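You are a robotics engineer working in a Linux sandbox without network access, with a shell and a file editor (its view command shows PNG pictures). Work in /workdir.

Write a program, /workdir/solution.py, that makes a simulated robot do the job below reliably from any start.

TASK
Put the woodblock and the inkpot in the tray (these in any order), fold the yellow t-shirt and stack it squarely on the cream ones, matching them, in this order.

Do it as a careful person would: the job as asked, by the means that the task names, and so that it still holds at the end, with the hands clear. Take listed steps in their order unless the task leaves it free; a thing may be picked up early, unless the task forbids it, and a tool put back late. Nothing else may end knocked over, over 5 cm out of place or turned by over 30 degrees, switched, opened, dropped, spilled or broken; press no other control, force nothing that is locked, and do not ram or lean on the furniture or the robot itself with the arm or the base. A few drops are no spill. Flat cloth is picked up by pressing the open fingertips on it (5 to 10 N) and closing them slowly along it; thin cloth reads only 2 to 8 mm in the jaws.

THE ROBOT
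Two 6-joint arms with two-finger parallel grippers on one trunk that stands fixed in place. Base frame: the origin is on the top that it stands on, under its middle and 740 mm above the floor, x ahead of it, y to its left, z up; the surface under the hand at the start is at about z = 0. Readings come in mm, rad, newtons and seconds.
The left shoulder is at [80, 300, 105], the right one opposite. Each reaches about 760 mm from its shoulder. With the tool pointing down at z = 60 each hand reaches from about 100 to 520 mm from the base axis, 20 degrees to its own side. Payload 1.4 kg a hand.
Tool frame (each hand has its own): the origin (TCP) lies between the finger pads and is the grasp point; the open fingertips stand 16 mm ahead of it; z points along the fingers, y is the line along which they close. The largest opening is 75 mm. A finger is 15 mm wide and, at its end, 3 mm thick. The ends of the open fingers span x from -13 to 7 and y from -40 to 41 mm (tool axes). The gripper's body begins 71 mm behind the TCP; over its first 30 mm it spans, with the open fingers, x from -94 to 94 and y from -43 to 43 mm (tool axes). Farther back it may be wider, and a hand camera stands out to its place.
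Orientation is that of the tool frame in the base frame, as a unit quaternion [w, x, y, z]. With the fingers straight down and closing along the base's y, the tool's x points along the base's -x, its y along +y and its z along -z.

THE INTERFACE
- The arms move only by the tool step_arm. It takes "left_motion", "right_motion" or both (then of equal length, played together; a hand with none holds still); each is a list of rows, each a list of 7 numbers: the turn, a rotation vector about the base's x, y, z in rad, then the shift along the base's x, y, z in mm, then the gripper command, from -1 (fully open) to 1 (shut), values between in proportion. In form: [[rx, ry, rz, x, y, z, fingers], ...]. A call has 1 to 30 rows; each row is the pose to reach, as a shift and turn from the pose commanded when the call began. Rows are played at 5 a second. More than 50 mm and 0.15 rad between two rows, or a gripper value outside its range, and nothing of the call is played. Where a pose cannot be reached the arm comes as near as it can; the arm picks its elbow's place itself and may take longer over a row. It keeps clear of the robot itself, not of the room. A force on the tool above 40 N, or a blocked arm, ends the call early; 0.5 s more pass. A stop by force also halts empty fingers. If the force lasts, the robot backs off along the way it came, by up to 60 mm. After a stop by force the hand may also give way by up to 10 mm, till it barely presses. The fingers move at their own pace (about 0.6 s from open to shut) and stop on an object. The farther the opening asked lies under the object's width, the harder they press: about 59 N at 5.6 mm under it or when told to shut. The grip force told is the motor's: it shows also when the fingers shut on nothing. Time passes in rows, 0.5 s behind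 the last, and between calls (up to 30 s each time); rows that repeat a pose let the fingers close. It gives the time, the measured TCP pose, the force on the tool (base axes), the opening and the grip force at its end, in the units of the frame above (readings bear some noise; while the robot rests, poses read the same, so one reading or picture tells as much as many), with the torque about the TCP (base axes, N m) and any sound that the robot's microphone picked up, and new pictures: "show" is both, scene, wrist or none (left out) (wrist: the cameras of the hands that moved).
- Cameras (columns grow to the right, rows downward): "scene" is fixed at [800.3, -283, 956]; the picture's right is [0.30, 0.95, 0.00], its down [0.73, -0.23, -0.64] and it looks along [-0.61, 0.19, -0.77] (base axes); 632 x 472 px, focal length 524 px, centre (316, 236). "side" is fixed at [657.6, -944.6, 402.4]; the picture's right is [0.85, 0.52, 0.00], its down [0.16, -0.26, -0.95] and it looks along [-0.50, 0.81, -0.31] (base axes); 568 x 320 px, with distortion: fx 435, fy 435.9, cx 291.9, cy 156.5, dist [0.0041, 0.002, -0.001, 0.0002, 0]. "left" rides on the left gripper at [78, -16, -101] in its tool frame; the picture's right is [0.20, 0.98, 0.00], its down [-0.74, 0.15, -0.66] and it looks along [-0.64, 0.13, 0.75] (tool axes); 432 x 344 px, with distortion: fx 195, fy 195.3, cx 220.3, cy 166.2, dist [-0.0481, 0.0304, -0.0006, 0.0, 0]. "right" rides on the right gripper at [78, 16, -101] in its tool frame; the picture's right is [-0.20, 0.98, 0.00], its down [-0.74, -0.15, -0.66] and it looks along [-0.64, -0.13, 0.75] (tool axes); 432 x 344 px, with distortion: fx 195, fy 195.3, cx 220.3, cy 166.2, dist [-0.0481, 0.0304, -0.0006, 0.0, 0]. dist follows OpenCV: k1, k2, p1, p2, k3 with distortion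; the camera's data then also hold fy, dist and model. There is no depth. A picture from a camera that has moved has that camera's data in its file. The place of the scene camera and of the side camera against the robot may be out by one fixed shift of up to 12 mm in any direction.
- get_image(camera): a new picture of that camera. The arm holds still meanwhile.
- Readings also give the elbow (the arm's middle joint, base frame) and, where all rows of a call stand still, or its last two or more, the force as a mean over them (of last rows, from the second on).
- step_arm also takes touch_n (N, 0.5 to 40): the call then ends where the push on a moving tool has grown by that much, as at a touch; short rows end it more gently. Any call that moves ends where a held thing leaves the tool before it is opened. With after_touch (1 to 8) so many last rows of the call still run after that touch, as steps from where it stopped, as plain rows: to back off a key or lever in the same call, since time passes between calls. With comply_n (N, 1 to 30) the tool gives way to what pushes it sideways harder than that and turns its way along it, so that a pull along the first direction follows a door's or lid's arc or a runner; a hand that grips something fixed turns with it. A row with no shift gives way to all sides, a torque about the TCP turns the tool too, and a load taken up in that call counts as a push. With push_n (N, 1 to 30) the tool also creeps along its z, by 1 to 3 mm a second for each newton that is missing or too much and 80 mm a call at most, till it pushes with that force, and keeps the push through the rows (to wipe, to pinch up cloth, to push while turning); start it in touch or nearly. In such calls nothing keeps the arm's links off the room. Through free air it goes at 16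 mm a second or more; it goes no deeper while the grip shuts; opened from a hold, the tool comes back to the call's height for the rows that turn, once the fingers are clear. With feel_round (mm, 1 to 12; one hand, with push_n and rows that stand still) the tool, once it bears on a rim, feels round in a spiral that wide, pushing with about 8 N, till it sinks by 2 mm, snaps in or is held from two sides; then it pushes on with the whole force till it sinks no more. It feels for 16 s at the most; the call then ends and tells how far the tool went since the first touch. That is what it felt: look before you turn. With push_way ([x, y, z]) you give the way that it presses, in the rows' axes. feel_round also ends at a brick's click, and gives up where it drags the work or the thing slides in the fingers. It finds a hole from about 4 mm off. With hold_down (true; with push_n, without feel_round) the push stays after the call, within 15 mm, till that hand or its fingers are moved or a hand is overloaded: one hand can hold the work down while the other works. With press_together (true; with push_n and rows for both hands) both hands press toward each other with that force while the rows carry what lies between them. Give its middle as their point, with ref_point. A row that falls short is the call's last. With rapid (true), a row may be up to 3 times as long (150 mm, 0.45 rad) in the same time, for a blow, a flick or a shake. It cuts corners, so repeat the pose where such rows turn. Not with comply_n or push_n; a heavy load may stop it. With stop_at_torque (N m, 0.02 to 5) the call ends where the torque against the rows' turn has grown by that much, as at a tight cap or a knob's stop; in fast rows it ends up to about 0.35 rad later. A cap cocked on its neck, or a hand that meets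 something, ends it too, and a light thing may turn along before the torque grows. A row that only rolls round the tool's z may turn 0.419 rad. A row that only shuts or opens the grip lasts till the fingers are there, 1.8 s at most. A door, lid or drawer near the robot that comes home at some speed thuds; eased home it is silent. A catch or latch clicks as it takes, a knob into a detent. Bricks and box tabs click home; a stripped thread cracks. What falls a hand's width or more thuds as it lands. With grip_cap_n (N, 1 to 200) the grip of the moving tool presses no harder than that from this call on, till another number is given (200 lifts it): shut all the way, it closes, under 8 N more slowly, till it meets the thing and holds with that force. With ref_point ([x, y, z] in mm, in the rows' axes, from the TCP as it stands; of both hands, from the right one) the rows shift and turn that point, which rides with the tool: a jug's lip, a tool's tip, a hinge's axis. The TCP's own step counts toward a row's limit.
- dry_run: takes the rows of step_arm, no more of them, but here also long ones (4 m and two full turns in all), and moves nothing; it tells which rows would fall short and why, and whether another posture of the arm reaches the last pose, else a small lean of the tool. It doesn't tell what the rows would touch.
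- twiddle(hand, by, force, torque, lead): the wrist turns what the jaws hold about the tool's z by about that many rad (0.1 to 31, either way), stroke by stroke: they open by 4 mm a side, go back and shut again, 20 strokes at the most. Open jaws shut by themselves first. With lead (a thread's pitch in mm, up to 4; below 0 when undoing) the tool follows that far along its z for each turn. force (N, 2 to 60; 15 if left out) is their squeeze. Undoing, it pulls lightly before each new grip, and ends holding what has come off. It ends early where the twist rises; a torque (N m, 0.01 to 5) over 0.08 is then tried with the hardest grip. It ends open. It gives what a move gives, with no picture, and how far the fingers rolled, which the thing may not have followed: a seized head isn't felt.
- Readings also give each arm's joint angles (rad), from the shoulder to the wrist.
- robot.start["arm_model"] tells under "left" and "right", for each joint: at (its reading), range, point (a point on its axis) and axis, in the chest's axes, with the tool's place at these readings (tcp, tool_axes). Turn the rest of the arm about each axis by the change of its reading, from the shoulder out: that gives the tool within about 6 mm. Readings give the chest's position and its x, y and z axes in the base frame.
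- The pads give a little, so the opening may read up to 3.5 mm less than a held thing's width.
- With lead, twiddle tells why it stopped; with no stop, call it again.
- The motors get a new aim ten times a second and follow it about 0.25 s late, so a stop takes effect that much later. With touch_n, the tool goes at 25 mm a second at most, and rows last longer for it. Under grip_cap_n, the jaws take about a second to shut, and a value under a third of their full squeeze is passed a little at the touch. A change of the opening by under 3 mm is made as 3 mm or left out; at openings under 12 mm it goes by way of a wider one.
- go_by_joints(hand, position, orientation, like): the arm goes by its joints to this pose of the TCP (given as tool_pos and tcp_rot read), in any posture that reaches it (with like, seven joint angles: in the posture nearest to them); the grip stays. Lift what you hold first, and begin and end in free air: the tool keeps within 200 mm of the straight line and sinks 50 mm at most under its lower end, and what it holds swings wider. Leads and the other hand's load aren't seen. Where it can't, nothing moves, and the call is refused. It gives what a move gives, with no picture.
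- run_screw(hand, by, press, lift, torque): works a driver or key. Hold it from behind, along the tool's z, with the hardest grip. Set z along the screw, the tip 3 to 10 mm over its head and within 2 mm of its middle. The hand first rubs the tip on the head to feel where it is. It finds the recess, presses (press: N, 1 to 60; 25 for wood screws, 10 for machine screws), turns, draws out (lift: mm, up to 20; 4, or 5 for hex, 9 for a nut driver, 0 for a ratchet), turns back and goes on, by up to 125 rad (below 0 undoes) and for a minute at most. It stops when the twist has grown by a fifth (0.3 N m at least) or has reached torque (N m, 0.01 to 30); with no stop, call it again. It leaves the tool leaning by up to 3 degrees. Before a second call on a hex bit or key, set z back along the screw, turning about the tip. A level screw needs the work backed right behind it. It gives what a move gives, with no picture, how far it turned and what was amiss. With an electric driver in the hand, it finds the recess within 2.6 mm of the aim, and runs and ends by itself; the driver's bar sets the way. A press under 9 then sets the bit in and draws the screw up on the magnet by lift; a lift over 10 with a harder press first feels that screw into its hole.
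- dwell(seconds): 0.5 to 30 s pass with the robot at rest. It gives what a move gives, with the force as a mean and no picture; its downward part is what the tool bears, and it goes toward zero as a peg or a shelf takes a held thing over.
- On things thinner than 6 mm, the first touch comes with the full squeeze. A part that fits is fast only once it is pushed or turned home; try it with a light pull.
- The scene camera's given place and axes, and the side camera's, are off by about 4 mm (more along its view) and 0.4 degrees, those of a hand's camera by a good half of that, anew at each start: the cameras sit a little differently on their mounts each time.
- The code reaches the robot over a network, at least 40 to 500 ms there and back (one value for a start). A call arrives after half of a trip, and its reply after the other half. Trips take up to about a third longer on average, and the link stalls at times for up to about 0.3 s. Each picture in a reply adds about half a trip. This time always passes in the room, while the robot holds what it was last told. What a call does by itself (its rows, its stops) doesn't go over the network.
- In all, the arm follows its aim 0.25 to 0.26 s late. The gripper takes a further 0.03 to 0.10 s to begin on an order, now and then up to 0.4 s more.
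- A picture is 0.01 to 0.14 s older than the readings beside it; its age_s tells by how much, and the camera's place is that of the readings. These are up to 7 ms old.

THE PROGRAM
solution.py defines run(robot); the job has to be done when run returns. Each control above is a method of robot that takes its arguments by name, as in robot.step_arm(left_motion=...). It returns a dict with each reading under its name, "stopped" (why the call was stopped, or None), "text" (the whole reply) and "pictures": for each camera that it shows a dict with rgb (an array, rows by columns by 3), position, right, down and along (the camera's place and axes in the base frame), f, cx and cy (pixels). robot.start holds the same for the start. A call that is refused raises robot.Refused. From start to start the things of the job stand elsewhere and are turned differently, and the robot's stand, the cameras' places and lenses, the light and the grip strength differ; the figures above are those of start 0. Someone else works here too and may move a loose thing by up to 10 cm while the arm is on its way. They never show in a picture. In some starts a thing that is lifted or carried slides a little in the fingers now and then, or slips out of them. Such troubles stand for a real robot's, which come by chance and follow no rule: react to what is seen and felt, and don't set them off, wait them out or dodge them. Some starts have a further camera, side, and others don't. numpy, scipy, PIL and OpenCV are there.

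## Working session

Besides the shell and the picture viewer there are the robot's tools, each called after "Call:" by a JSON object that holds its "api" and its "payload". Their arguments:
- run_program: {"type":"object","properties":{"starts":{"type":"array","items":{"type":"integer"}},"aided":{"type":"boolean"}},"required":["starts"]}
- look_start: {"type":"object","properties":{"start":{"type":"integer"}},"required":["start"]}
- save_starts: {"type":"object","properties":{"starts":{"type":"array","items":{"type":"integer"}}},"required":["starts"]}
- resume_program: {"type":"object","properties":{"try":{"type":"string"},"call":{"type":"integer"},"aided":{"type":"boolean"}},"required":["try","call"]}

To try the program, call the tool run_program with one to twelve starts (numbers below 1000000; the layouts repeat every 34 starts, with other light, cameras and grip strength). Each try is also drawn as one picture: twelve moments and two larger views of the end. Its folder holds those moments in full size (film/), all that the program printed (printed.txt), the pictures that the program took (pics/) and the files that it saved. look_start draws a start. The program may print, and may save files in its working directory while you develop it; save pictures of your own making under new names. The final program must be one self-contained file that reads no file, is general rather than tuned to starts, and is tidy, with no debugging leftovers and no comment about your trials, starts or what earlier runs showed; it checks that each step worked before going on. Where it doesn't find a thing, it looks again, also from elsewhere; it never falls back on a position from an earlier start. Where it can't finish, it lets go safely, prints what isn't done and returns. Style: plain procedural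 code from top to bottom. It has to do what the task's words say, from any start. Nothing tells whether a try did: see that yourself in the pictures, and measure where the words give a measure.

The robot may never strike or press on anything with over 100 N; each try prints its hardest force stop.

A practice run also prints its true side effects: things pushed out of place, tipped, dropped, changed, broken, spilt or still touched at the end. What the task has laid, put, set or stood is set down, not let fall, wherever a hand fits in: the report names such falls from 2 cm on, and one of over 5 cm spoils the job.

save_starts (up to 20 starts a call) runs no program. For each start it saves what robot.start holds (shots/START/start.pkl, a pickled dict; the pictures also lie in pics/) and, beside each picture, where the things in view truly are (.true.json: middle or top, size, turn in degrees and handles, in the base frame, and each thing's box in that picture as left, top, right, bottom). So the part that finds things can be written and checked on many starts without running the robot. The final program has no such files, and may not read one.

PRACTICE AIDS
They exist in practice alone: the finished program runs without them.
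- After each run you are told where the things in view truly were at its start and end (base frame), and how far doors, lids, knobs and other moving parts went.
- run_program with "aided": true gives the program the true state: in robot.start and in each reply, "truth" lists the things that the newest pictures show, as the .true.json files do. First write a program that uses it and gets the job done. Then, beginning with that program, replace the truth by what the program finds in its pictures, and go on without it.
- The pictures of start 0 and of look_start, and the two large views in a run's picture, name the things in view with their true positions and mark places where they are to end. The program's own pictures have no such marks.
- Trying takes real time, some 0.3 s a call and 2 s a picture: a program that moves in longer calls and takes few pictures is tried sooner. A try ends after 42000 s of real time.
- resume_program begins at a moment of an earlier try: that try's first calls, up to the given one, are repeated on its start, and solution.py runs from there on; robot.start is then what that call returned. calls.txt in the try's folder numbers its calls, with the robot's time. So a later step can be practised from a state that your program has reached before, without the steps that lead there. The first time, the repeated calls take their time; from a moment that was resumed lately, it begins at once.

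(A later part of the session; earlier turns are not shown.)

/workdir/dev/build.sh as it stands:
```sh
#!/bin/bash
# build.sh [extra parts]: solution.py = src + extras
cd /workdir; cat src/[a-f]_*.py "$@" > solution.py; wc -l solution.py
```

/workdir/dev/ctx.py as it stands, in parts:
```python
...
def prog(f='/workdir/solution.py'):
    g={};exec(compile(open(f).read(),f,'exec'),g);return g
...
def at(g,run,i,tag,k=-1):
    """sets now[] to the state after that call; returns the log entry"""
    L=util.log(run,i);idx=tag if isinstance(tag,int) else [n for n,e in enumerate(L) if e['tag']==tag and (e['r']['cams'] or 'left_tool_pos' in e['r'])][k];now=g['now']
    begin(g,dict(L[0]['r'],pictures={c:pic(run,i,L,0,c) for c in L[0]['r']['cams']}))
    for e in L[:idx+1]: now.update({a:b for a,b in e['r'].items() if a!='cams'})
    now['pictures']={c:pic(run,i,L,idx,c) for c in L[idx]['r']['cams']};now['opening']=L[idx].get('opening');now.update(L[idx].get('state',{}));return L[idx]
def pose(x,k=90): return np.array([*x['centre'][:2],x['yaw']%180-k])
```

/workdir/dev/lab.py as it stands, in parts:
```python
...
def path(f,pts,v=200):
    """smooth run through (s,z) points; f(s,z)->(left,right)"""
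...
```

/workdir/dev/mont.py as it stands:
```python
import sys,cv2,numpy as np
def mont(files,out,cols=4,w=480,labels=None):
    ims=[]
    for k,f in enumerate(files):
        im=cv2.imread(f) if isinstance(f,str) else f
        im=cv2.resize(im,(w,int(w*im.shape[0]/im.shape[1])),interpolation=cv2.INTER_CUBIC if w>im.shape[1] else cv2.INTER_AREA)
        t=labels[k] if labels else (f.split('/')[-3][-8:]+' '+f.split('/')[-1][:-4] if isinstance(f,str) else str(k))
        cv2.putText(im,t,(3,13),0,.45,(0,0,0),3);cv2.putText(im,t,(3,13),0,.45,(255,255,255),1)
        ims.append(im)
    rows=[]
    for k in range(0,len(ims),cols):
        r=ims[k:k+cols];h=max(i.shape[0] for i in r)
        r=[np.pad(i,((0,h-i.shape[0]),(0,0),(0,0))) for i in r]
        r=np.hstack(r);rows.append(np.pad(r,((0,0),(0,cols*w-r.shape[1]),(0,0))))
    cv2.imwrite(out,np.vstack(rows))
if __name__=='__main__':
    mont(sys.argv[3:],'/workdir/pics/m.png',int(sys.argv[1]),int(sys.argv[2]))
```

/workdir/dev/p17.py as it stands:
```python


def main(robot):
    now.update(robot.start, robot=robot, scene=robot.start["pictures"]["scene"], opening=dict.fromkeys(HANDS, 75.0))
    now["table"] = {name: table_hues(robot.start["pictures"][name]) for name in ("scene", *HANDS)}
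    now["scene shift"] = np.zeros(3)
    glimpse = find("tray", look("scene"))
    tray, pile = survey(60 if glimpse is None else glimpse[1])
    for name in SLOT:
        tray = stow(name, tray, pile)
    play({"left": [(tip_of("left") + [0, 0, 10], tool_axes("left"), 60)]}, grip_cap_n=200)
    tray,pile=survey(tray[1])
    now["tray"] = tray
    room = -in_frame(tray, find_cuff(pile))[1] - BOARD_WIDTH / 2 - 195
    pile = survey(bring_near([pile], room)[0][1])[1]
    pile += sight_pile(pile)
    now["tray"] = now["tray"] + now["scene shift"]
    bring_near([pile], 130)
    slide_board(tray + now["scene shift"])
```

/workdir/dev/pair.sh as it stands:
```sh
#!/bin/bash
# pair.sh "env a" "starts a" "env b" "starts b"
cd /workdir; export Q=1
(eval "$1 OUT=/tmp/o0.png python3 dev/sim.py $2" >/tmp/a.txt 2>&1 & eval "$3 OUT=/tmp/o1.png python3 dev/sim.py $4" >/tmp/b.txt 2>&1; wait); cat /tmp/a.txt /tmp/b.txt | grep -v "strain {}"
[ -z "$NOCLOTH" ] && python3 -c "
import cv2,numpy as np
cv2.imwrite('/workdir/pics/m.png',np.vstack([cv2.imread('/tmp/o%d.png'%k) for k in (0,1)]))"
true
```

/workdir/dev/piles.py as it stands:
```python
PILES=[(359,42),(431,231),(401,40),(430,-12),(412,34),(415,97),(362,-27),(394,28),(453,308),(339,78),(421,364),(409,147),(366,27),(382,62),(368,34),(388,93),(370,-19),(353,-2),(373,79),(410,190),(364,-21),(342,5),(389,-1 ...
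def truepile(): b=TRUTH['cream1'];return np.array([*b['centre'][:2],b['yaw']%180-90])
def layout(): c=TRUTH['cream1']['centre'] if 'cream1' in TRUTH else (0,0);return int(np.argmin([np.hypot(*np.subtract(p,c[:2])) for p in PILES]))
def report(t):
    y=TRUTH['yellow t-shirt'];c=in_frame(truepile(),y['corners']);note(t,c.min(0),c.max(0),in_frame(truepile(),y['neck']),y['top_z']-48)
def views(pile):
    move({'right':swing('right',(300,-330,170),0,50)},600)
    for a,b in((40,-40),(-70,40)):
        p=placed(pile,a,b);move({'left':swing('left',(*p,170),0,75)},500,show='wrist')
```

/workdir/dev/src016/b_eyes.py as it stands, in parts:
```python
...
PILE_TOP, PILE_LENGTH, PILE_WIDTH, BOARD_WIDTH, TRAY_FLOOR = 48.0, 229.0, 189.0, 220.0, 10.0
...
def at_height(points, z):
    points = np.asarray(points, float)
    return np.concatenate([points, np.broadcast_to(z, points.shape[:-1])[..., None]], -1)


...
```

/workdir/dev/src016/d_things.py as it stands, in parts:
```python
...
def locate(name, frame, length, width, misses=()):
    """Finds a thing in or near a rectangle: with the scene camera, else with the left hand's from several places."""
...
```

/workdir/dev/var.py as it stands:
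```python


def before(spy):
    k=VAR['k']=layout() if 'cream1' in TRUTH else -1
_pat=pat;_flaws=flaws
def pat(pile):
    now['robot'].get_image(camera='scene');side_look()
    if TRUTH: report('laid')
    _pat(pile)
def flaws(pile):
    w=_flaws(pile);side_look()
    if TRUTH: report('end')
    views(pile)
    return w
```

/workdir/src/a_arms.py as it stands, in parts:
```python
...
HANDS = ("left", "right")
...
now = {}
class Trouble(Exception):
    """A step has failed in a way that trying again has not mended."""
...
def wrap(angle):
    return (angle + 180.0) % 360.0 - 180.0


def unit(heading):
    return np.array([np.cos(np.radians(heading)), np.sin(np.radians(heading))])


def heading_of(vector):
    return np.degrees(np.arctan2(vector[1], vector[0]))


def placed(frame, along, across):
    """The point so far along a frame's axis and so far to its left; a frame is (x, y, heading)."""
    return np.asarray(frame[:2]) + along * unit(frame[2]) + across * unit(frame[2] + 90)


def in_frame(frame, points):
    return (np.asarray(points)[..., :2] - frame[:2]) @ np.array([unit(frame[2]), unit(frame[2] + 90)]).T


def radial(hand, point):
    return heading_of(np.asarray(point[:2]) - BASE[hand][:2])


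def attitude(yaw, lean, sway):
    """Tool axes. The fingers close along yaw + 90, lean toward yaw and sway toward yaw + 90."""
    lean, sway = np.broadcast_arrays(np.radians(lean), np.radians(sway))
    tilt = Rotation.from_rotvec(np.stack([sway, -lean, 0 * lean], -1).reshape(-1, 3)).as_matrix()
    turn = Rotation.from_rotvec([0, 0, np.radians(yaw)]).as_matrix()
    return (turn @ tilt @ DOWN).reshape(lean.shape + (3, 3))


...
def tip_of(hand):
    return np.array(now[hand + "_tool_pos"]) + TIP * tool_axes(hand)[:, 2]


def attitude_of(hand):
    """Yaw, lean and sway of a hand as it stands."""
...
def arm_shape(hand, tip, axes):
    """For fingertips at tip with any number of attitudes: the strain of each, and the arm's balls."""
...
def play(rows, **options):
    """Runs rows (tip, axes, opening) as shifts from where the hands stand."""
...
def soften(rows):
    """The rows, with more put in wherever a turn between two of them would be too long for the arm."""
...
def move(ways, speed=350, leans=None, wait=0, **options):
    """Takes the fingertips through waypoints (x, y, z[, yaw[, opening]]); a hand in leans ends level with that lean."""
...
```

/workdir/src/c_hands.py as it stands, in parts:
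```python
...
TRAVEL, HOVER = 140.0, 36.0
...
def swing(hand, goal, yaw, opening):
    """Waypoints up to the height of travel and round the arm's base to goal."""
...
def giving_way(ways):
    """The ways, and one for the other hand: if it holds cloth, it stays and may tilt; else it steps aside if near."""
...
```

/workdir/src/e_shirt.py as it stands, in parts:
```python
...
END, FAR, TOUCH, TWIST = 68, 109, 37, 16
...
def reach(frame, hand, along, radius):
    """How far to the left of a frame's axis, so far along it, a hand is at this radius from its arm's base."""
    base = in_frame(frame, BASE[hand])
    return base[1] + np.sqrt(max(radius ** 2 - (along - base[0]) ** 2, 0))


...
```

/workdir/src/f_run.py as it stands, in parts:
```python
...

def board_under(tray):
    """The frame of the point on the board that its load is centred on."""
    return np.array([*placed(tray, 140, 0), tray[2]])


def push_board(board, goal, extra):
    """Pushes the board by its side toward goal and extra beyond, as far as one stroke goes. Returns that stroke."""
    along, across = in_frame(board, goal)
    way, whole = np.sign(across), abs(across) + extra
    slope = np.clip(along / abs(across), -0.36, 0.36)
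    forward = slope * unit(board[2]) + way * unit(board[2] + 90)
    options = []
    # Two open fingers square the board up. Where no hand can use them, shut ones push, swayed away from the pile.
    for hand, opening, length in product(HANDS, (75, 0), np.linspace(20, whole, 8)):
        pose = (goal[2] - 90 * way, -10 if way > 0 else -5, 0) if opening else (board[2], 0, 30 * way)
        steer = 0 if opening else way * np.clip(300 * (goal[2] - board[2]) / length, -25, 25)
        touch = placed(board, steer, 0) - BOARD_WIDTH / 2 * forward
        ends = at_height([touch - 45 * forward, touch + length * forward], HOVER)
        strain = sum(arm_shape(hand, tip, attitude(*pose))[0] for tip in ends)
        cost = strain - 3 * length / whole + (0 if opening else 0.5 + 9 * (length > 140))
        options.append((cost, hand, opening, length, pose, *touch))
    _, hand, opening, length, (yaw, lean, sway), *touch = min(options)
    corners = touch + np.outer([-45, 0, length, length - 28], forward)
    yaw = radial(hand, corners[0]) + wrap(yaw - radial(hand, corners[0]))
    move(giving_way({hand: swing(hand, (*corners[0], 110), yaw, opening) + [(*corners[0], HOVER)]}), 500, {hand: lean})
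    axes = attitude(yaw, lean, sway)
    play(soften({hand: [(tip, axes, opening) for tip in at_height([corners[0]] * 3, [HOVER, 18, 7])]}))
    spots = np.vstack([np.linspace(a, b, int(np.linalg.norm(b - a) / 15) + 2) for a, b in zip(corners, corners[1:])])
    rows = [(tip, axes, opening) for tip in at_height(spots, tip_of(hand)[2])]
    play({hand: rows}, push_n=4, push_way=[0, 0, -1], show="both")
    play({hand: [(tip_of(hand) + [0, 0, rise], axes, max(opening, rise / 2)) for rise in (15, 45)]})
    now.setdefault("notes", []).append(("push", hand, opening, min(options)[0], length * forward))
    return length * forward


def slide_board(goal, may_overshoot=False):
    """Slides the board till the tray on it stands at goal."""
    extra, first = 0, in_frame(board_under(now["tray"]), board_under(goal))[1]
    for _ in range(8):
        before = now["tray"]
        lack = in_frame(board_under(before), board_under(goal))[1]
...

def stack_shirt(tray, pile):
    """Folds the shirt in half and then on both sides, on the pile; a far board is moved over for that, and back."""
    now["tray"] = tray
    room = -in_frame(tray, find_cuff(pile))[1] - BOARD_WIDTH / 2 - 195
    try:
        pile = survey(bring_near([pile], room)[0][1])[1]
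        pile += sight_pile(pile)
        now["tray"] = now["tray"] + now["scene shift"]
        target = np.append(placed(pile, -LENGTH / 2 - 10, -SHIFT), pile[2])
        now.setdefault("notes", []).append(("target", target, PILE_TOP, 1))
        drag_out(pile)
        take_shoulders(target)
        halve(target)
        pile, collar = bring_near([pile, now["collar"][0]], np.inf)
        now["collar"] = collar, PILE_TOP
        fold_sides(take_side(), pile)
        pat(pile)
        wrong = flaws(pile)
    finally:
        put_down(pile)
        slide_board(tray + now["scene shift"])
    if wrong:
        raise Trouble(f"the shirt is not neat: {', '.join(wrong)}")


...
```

```bash
cd /workdir; cat > dev/t33.py <<'E'
import sys;sys.path.insert(0,'/workdir/dev')
from ctx import *
np.set_printoptions(precision=0,suppress=True,linewidth=200,legacy='1.25')
run,i,a,b=map(int,sys.argv[1:5]);g=prog();globals().update({k:v for k,v in g.items() if k not in("run","at","pose")})
L=util.log(run,i)
for k,e in list(enumerate(L))[a:b]:
    at(g,run,i,k)
    s=''
    for h in HANDS:
        if e['args'] and h+'_motion' in e['args']:
            s+=' %s n=%d tip %s att %s F %s'%(h[0],len(e['args'][h+'_motion']),tip_of(h),np.array(attitude_of(h)),np.array(now[h+'_force']))
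    t={x['name'][:6]+('T' if 'top' in x else ''):np.array([*x.get('centre',x.get('top'))[:2],(x['yaw']+45)%90-45]) for x in e['r'].get('truth') or [] if x['name'][:4] in('stoc','tray','fold') and 'yaw' in x}
    print(k,e['tag'],s,e['r'].get('stopped') or '',[l[:200] for l in e['r']['text'].split('\n') if 'out of reach' in l] or '',t or '')
E
python dev/t33.py 17 29 17 53 | cut -c1-420
```

```text
17 find_cuff.clear_view  l n=4 tip [216. 454. 171.] att [45. 15. -0.] F [1. 1. 0.] r n=4 tip [ 277. -302.  170.] att [-0. 15. -0.] F [-0.  1. -2.]   {'trayT': array([270., 366.,   2.]), 'tray': array([270., 366.,   2.]), 'stock ': array([400., 371.,   2.]), 'folded': array([453., 372.,   2.])}
18 bring_near.clear_view  l n=4 tip [213. 454. 170.] att [45. 15.  0.] F [ 1. -0.  1.] r n=4 tip [ 280. -300.  169.] att [ 0. 15.  0.] F [ 0. -1. -1.]   {'trayT': array([270., 366.,   2.]), 'tray': array([270., 366.,   2.]), 'stock ': array([400., 371.,   2.]), 'folded': array([453., 372.,   2.])}
19 bring_near.push_board  l n=5 tip [449. 540.  22.] att [93. -5.  1.] F [-3. -2. -0.]   {'trayT': array([270., 366.,   2.]), 'folded': array([453., 372.,   2.]), 'stock ': array([400., 371.,   2.]), 'tray': array([270., 366.,   2.])}
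20 bring_near.push_board  l n=3 tip [450. 540.  23.] att [93. -5.  0.] F [-1.  0. -1.]  ['left hand out of reach, approached as far as the arm can: row 1 (row 1: joint 4 at its end (1 is at the shoulder); short by 16.0 mm and 0.017 rad)'] {'trayT': array([270., 366.,   2.]), 'folded': array([453., 372.,   2.]), 'stock ': array([400., 371.,   2.]), 'tray': array([270., 366.,   2.])}
21 bring_near.push_board  l n=27 tip [403. 256.   6.] att [92. -7. -2.] F [-0. -2.  1.]   {'trayT': array([249., 253.,  -3.]), 'stock ': array([378., 243.,  -3.]), 'folded': array([432., 149.,   4.]), 'tray': array([249., 253.,  -3.])}
22 bring_near.push_board  l n=2 tip [399. 263.  42.] att [93. -4.  1.] F [-3.  0. -1.]   {'trayT': array([249., 253.,  -3.]), 'stock ': array([378., 243.,  -3.]), 'folded': array([422., 146.,   4.]), 'tray': array([249., 253.,  -3.])}
23 bring_near.clear_view  l n=7 tip [274. 359. 173.] att [15. 15. -5.] F [ 2. -0.  0.] r n=7 tip [ 281. -300.  170.] att [ 0. 15.  0.] F [-0.  0. -0.]   {'trayT': array([249., 253.,  -3.]), 'tray': array([249., 253.,  -3.]), 'stock ': array([378., 243.,  -3.]), 'folded': array([422., 146.,   4.])}
24 bring_near.push_board  l n=8 tip [433. 405.  36.] att [93. -5. -0.] F [-2. -0.  0.]   {'trayT': array([249., 253.,  -3.]), 'stock ': array([378., 243.,  -3.]), 'tray': array([249., 253.,  -3.]), 'folded': array([422., 146.,   4.])}
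25 bring_near.push_board  l n=3 tip [433. 406.  10.] att [93. -5. -0.] F [-0. -1.  1.]   {'trayT': array([249., 253.,  -3.]), 'stock ': array([378., 243.,  -3.]), 'tray': array([249., 253.,  -3.]), 'folded': array([422., 146.,   4.])}
26 bring_near.push_board  l n=18 tip [408. 254.   0.] att [92. -7. -1.] F [ 1. -1.  1.]   {'trayT': array([226., 149.,  -7.]), 'stock ': array([354., 129.,  -7.]), 'tray': array([226., 149.,  -7.]), 'folded': array([394.,  32.,  -1.])}
27 bring_near.push_board  l n=2 tip [402. 261.  33.] att [94. -4.  2.] F [-1.  0. -1.]   {'trayT': array([226., 149.,  -7.]), 'stock ': array([354., 129.,  -7.]), 'tray': array([226., 149.,  -7.]), 'folded': array([394.,  32.,  -1.])}
28 bring_near.clear_view  l n=7 tip [275. 359. 176.] att [15. 15. -5.] F [ 1. -1.  0.] r n=7 tip [ 281. -300.  170.] att [ 0. 15. -0.] F [-1. -1. -0.]   {'trayT': array([226., 149.,  -7.]), 'tray': array([226., 149.,  -7.]), 'stock ': array([354., 129.,  -7.]), 'folded': array([394.,  32.,  -1.])}
29 survey.clear_view  l n=4 tip [216. 458. 170.] att [45. 15. -5.] F [ 0. -1. -0.] r n=4 tip [ 281. -299.  170.] att [ 0. 15. -0.] F [-1. -1.  0.]   {'trayT': array([226., 149.,  -7.]), 'tray': array([226., 149.,  -7.]), 'folded': array([394.,  32.,  -1.]), 'stock ': array([354., 129.,  -7.])}
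30 sight_pile.hover  l n=9 tip [498. 104.  61.] att [-0. 15. -0.] F [-4.  2. -0.]   {'trayT': array([226., 149.,  -7.]), 'folded': array([394.,  32.,  -1.]), 'stock ': array([354., 129.,  -7.]), 'tray': array([226., 149.,  -7.])}
31 sight_pile.hover  l n=9 tip [290. 405. 173.] att [ 0. 15. -5.] F [-1.  0. -0.] r n=9 tip [356. 106.  65.] att [ 0. 30. -0.] F [-2. -3. -2.]   {'trayT': array([226., 149.,  -7.]), 'stock ': array([354., 129.,  -7.]), 'folded': array([394.,  32.,  -1.]), 'tray': array([226., 149.,  -7.])}
32 slide_board.push_board  r n=5 tip [360. -22.  46.] att [-7.  1.  1.] F [ 0. -0.  1.] stopped in row 5 (right hand): the force on the tool passed its limit at 68 N (the readings are from after the stop); the commanded pose is now the measured one  {'trayT': array([226., 150.,  -7.]), 'folded': array([394.,  35.,  -1.]), 'stock ': array([354., 130.,  -7.]), 'tray': array([226., 150.,  -7.])}
33 slide_board.push_board  r n=4 tip [362. -17.  38.] att [-7.  1. 35.] F [ 1. -4. 12.]   {'trayT': array([224., 152.,  -6.]), 'folded': array([394.,  40.,   0.]), 'stock ': array([353., 135.,  -6.]), 'tray': array([224., 152.,  -6.])}
34 slide_board.push_board  r n=17 tip [384. 115.  43.] att [-7.  2. 31.] F [3. 4. 4.]   {'trayT': array([204., 227.,  12.]), 'folded': array([400., 175.,  11.]), 'stock ': array([331., 252.,  12.]), 'tray': array([204., 227.,  12.])}
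35 slide_board.push_board  r n=2 tip [372.  97.  66.] att [-8. -3. 25.] F [-2. -2. -1.]   {'trayT': array([204., 227.,  12.]), 'folded': array([400., 173.,  11.]), 'stock ': array([331., 252.,  12.]), 'tray': array([204., 227.,  12.])}
36 slide_board.clear_view  l n=4 tip [252. 408. 168.] att [30. 15. -5.] F [-0. -1. -1.] r n=4 tip [ 218. -154.  176.] att [45. 15. 19.] F [-1. -0.  0.]   {'trayT': array([204., 227.,  12.]), 'stock ': array([331., 252.,  12.]), 'tray': array([204., 227.,  12.]), 'folded': array([400., 173.,  11.])}
37 slide_board.push_board  l n=11 tip [314.  91.  44.] att [-87.  -9.   1.] F [-1.  0.  1.] r n=11 tip [ 288. -292.  163.] att [ 0. 15.  5.] F [-1.  0. -1.]   {'trayT': array([204., 228.,  13.]), 'folded': array([401., 175.,  11.]), 'stock ': array([331., 253.,  13.]), 'tray': array([204., 228.,  13.])}
38 slide_board.push_board  l n=3 tip [316.  90.  36.] att [-87. -10.   1.] F [-3. -5. 18.]   {'trayT': array([204., 228.,  13.]), 'folded': array([401., 175.,  11.]), 'stock ': array([331., 253.,  13.]), 'tray': array([204., 228.,  13.])}
39 slide_board.push_board  l n=16 tip [340. 213.  40.] att [-86. -11.   1.] F [-0.  2.  5.]   {'trayT': array([206., 308.,  25.]), 'folded': array([410., 313.,  22.]), 'stock ': array([325., 360.,  25.]), 'tray': array([206., 308.,  25.])}
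40 slide_board.push_board  l n=2 tip [327. 212.  72.] att [-88. -11.  -4.] F [ 0. -0. -2.]   {'trayT': array([206., 308.,  25.]), 'folded': array([410., 312.,  22.]), 'stock ': array([325., 360.,  25.]), 'tray': array([206., 308.,  25.])}
41 slide_board.clear_view  l n=7 tip [250. 187. 176.] att [-30.  15.   5.] F [ 0. -1.  0.] r n=7 tip [ 283. -301.  167.] att [-0. 15.  5.] F [-0.  1. -0.]   {'trayT': array([206., 308.,  25.]), 'tray': array([206., 308.,  25.]), 'folded': array([410., 312.,  22.]), 'stock ': array([325., 360.,  25.])}
42 slide_board.push_board  l n=11 tip [215. 482.  35.] att [93. -4.  0.] F [1. 0. 1.]   {'trayT': array([206., 308.,  25.]), 'stock ': array([325., 360.,  25.]), 'tray': array([206., 308.,  25.]), 'folded': array([414., 298.,  21.])}
43 slide_board.push_board  l n=3 tip [210. 471.   9.] att [93. -5.  0.] F [-0. -1.  1.]   {'trayT': array([206., 308.,  25.]), 'stock ': array([325., 360.,  25.]), 'tray': array([206., 308.,  25.]), 'folded': array([414., 298.,  21.])}
44 slide_board.push_board  l n=11 tip [251. 445.   0.] att [93. -5. -1.] F [ 1. -1.  1.]   {'trayT': array([227., 285.,  18.]), 'stock ': array([352., 322.,  18.]), 'tray': array([227., 285.,  18.]), 'folded': array([433., 250.,  15.])}
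45 slide_board.push_board  l n=2 tip [246. 443.  39.] att [93. -6.  1.] F [-2. -1. -0.]   {'trayT': array([227., 285.,  18.]), 'tray': array([227., 285.,  18.]), 'stock ': array([352., 322.,  18.]), 'folded': array([433., 250.,  15.])}
46 slide_board.clear_view  l n=4 tip [213. 459. 172.] att [45. 15. -5.] F [ 1. -1. -1.] r n=4 tip [ 279. -300.  168.] att [-0. 14.  5.] F [ 1.  0. -1.]   {'trayT': array([227., 285.,  18.]), 'tray': array([227., 285.,  18.]), 'stock ': array([352., 322.,  18.]), 'folded': array([429., 259.,  15.])}
47 slide_board.push_board  l n=11 tip [356. 154.  41.] att [-87.  -9.   2.] F [0. 0. 3.]   {'trayT': array([227., 285.,  18.]), 'folded': array([430., 262.,  15.]), 'stock ': array([352., 322.,  18.]), 'tray': array([227., 285.,  18.])}
48 slide_board.push_board  l n=3 tip [354. 152.  30.] att [-87. -10.   3.] F [-2. -6. 15.]   {'trayT': array([227., 285.,  18.]), 'folded': array([430., 262.,  15.]), 'stock ': array([352., 322.,  18.]), 'tray': array([227., 285.,  18.])}
49 slide_board.push_board  l n=11 tip [351. 211.  31.] att [-87. -11.  -1.] F [1. 1. 4.]   {'trayT': array([220., 313.,  23.]), 'folded': array([426., 342.,  20.]), 'stock ': array([341., 361.,  23.]), 'tray': array([220., 313.,  23.])}
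50 slide_board.push_board  l n=2 tip [337. 214.  66.] att [-87. -11.  -4.] F [-0.  1. -2.]   {'trayT': array([220., 313.,  23.]), 'folded': array([425., 343.,  20.]), 'stock ': array([341., 361.,  23.]), 'tray': array([220., 313.,  23.])}
51 slide_board.clear_view  l n=7 tip [249. 187. 172.] att [-30.  16.   5.] F [0. 1. 1.] r n=7 tip [ 278. -299.  171.] att [ 0. 15.  5.] F [ 1. -0.  1.]   {'trayT': array([220., 313.,  23.]), 'tray': array([220., 313.,  23.]), 'stock ': array([341., 361.,  23.]), 'folded': array([425., 343.,  20.])}
```

```bash
cd /workdir; mkdir -p dev/src017 && cp src/* dev/src017/; python - <<'E'
import re
s=open('src/f_run.py').read()
a=s.index('def board_under');b=s.index('def stack_shirt')
new='''def board_under(tray):
    """The frame of the point of the board round which it balances when it is pushed."""
    return np.array([*placed(tray, 95, 0), tray[2]])


def push_board(board, goal, extra):
    """Pushes the board by its side toward goal and extra beyond, as far as one stroke goes. Returns that stroke."""
    along, across = in_frame(board, goal)
    way, whole = np.sign(across), abs(across) + extra
    forward = np.clip(along / abs(across), -0.3, 0.3) * unit(board[2]) + way * unit(board[2] + 90)
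    # The board goes only a little slantwise, so on a long way it is turned toward its goal.
    bearing = wrap(heading_of(goal[:2] - board[:2]) - 90 * way)
    heading = goal[2] + np.clip(np.clip(goal[2], bearing - 5, bearing + 5) - goal[2], -whole / 20, whole / 20)
    # Two open fingers keep it square. Where no hand can use them, shut ones push, swayed away from the pile.
    poses = [(75, heading - 90 * way, lean, 0) for lean in (-10, -5, 0, 5)] + [(0, board[2], 0, 30 * way)]
    options = []
    for hand, (opening, *pose), length in product(HANDS, poses, np.linspace(20, whole, 8)):
        steer = 0 if opening else way * np.clip(500 * (heading - board[2]) / length, -25, 25)
        touch = placed(board, steer, 0) - BOARD_WIDTH / 2 * forward
        ends = at_height([touch - 45 * forward, touch + length * forward], HOVER)
        strain = sum(arm_shape(hand, tip, attitude(*pose))[0] for tip in ends)
        cost = strain - 3 * length / whole + (abs(pose[1] + 5) / 50 if opening else 0.5 + 9 * (length > 140))
        options.append((cost, hand, opening, length, pose, *touch))
    _, hand, opening, length, (yaw, lean, sway), *touch = min(options)
    corners = touch + np.outer([-45, 0, length, length - 28], forward)
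    yaw = radial(hand, corners[0]) + wrap(yaw - radial(hand, corners[0]))
    way_in = swing(hand, (*corners[0], 110), yaw, opening) + [(*corners[0], PILE_TOP + 15)]
    move(giving_way({hand: way_in}), 500, {hand: lean})
    axes = attitude(yaw, lean, sway)
    play(soften({hand: [(tip, axes, opening) for tip in at_height([corners[0]] * 5, [50, 36, 24, 13, 5])]}))
    is_down = tip_of(hand)[2] < 18
    if is_down:
        spots = np.vstack([np.linspace(a, b, int(np.linalg.norm(b - a) / 15) + 2) for a, b in zip(corners, corners[1:])])
        rows = [(tip, axes, opening) for tip in at_height(spots, tip_of(hand)[2])]
        play({hand: rows[:1] * 2 + rows}, push_n=4, push_way=[0, 0, -1], show="both")
    play({hand: [(tip_of(hand) + [0, 0, rise], axes, max(opening, rise / 2)) for rise in (15, 45)]})
    now.setdefault("notes", []).append(("push", hand, opening, min(options)[0], length * forward))
    return length * forward * is_down


def slide_board(goal, may_overshoot=False):
    """Slides the board till the tray on it stands at goal."""
    extra, first = 8, in_frame(board_under(now["tray"]), board_under(goal))[1]
    for _ in range(8):
        before = now["tray"]
        lack = in_frame(board_under(before), board_under(goal))[1]
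        if abs(lack) < 22 or may_overshoot and lack * first < 0:
            return
        stroke = push_board(board_under(before), board_under(goal), extra)
        now["tray"] = locate("tray", before + [*stroke, 0], 140, 260)
        extra = extra + 15 if np.linalg.norm((now["tray"] - before)[:2]) < 10 else 8
        now.setdefault("notes", []).append(("slid", in_frame(board_under(now["tray"]), board_under(goal)), now["tray"][2] - goal[2]))
    raise Trouble("the board does not slide to its place")


def bring_near(frames, room):
    """Slides the board, by room at most, till the right hand reaches across the pile, the first of the frames on it.

    Returns these frames as they lie then.
    """
    slant = np.clip(-10, frames[0][2] - 12, frames[0][2])
    lack = -reach(np.append(placed(frames[0], -42, END), slant), "right", 0, 485)
    if min(lack, room) < 45:
        return frames
    before = now["tray"] = locate("tray", now["tray"], 140, 240)
    slide_board(before + [*(min(lack, room) * unit(slant - 90)), 0], may_overshoot=True)
    return [np.append(placed(now["tray"], *in_frame(before, frame)), frame[2] + now["tray"][2] - before[2])
            for frame in frames]


'''
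open('src/f_run.py','w').write(s[:a]+new+s[b:])
E
cat dev/chk.sh; cat dev/chk.py | head -80
```

```text
#!/bin/bash
# chk.sh "starts a" "starts b": planner check without cloth
S='SET="find_collar=lambda s,g,d,h,b:(1,g);inside_edge=lambda s,p,i,n,d:p;flaws=lambda p:[];end_of=lambda s,h,r,n=None:np.array(TRUTH[\"yellow t-shirt\"][\"own_corners\"][2][:2])+[-5,12.]"'
NOCLOTH=1 dev/pair.sh "$S" "$1" "$S" "$2"cat: dev/chk.py: No such file or directory
```

```bash
cd /workdir; N="push slid" timeout 550 dev/chk.sh "1 8 11 23" "10 29 24 19" 2>&1 | cut -c1-200 | tail -90
```

```text
start 1 time 85.2 calls 40 cpu 5.3 {} 
('push', 'left', 75, -2.99875, array([ -26. , -147.6])) ('slid', array([ 0. , -0.1]), 0.0) ('push', 'left', 75, -2.9987499999999994, array([ -18.6, -105.5])) ('slid', array([-0.5, -0.3]), 0.0) ('push'
start 8 time 83.8 calls 40 cpu 5.4 {} 
('push', 'left', 75, -2.99875, array([-14. , -79.6])) ('slid', array([-0. ,  1.2]), 0.0) ('push', 'left', 75, -2.99875, array([ -22.6, -128. ])) ('slid', array([-0.6,  0.8]), 0.0) ('push', 'right', 0,
start 11 time 68.6 calls 34 cpu 5.0 {} 
('push', 'left', 0, -2.49875, array([ -7.5, -85.5])) ('slid', array([ 0.5, -0.2]), 0.0) ('push', 'right', 0, -2.49875, array([ 8. , 85.4])) ('slid', array([-0.5, -1.2]), 0.0)
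start 23 time 61.6 calls 30 cpu 4.9 {} 
('push', 'left', 75, -2.9987499999999994, array([ -19.9, -112.7])) ('slid', array([-0.5,  0.1]), 0.0) ('push', 'right', 0, -2.49875, array([ 19.4, 112.8])) ('slid', array([-0.1, -0.7]), 0.0)
start 10 time 84.4 calls 40 cpu 5.4 {} 
('push', 'left', 75, -2.99875, array([ -20.7, -117.3])) ('slid', array([0.9, 1.4]), 0.0) ('push', 'left', 75, -2.99875, array([ -22.6, -128. ])) ('slid', array([1. , 1.3]), 0.0) ('push', 'right', 0, -
start 29 time 95.8 calls 45 cpu 6.1 {} 
('push', 'left', 75, -2.525707942726915, array([ -42.4, -240.6])) ('slid', array([ 0.9, -1.3]), 0.0) ('push', 'left', 75, -2.6528912556252786, array([ -22.4, -127.2])) ('slid', array([-0.4, -0.3]), 0.
start 24 time 58.2 calls 30 cpu 4.4 {} 
('push', 'left', 0, -2.49875, array([-11.1, -62.8])) ('slid', array([1.1, 1.1]), 0.0) ('push', 'right', 0, -2.49875, array([12., 64.])) ('slid', array([-0.4, -1.5]), 0.0)
start 19 time 73.4 calls 35 cpu 5.2 {} 
('push', 'left', 75, -2.99875, array([ -28. , -158.8])) ('slid', array([-0.3,  2.9]), 0.0) ('push', 'right', 0, -1.7464483885437057, array([ 21. , 121.1])) ('slid', array([ 4.6, 39.3]), 0.0) ('push', 
```

```bash
cd /workdir; cat dev/pair.sh; dev/build.sh dev/spy.py dev/piles.py dev/var.py; N="push" timeout 550 dev/chk.sh "1 8 11 23" "10 29 24 19" 2>&1 | sed 's/array//g; s/\([0-9]\.[0-9]\)[0-9]*/\1/g' | cut -c1-400 | tail -90
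```

```text
#!/bin/bash
# pair.sh "env a" "starts a" "env b" "starts b"
cd /workdir; export Q=1
(eval "$1 OUT=/tmp/o0.png python3 dev/sim.py $2" >/tmp/a.txt 2>&1 & eval "$3 OUT=/tmp/o1.png python3 dev/sim.py $4" >/tmp/b.txt 2>&1; wait); cat /tmp/a.txt /tmp/b.txt | grep -v "strain {}"
[ -z "$NOCLOTH" ] && python3 -c "
import cv2,numpy as np
cv2.imwrite('/workdir/pics/m.png',np.vstack([cv2.imread('/tmp/o%d.png'%k) for k in (0,1)]))"
true
1180 solution.py
start 1 time 151.5 calls 65 cpu 9.7 {('take_side.hover', 'gap'): 13, ('take_side.pinch', 'gap'): 14, ('fold_sides.carry', 'gap'): 15, ('fold_sides.let_go', 'gap'): 11} 
('push', 'left', 75, -2.9, ([ -54. , -148.3])) ('push', 'left', 75, -2.9, ([-30.6, -84. ])) ('push', 'left', 75, -2.8, ([ 87.3, 240.2]))
   strain {('halve.carry', 'r'): 2.8, ('slide_board.push_board', 'l'): 3.1}
start 8 time 165.9 calls 72 cpu 11.4 {('bring_near.clear_view', 'left', 'jump'): 0.6} 
('push', 'left', 75, -2.9, ([-15.5, -87.6])) ('push', 'left', 75, -2.9, ([ -40.4, -229.1])) ('push', 'right', 0, -0.4, ([ 19. , 107.8])) ('push', 'left', 75, -2.8, ([ 39.6, 220.1]))
start 11 time 146.7 calls 64 cpu 10.6 {} 
('push', 'left', 0, -2.4, ([ 13.5, -95.8])) ('push', 'right', 0, -2.4, ([-14.5, 103.4]))
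start 23 time 141.7 calls 62 cpu 10.1 {} 
('push', 'left', 75, -2.9, ([ -21.3, -120.5])) ('push', 'right', 0, -2.4, ([ 21.3, 128.7]))
start 10 time 165.5 calls 70 cpu 10.6 {('bring_near.clear_view', 'left', 'jump'): 0.6} 
('push', 'left', 75, -2.9, ([ -11.1, -126.8])) ('push', 'left', 75, -2.5, ([ -17.3, -197.6])) ('push', 'right', 0, -0.4, ([  9.5, 110.5])) ('push', 'left', 75, -2.9, ([ 22. , 225.4]))
start 29 time 169.7 calls 73 cpu 11.5 {('drag_out.clear_view', 'right', 'jump'): 0.7} 
('push', 'left', 75, -2.9, ([ -43.9, -248.7])) ('push', 'left', 75, -2.9, ([ -21.2, -120.4])) ('push', 'right', 0, -0.4, ([ 21.6, 121.7])) ('push', 'left', 75, -2.9, ([ 47.4, 254.1]))
start 24 time 133.9 calls 60 cpu 10.0 {} 
('push', 'left', 0, -2.4, ([ -6.5, -74.5])) ('push', 'right', 0, -2.4, ([ 8.2, 83.5]))
start 19 time 150.1 calls 65 cpu 10.1 {} 
('push', 'left', 75, -2.9, ([ -29.4, -166.7])) ('push', 'left', 75, -2.5, ([ 31.4, 176.2])) ('push', 'left', 75, -2.9, ([ 11.7, -30.9]))
   strain {('slide_board.push_board', 'l'): 3.4}
```

```bash
cd /workdir; sed -i 's/bring_near(\[pile\], 130)/bring_near([pile], 999)/' dev/p17.py; dev/build.sh dev/spy.py dev/piles.py dev/p17.py
```

```text
1185 solution.py
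```

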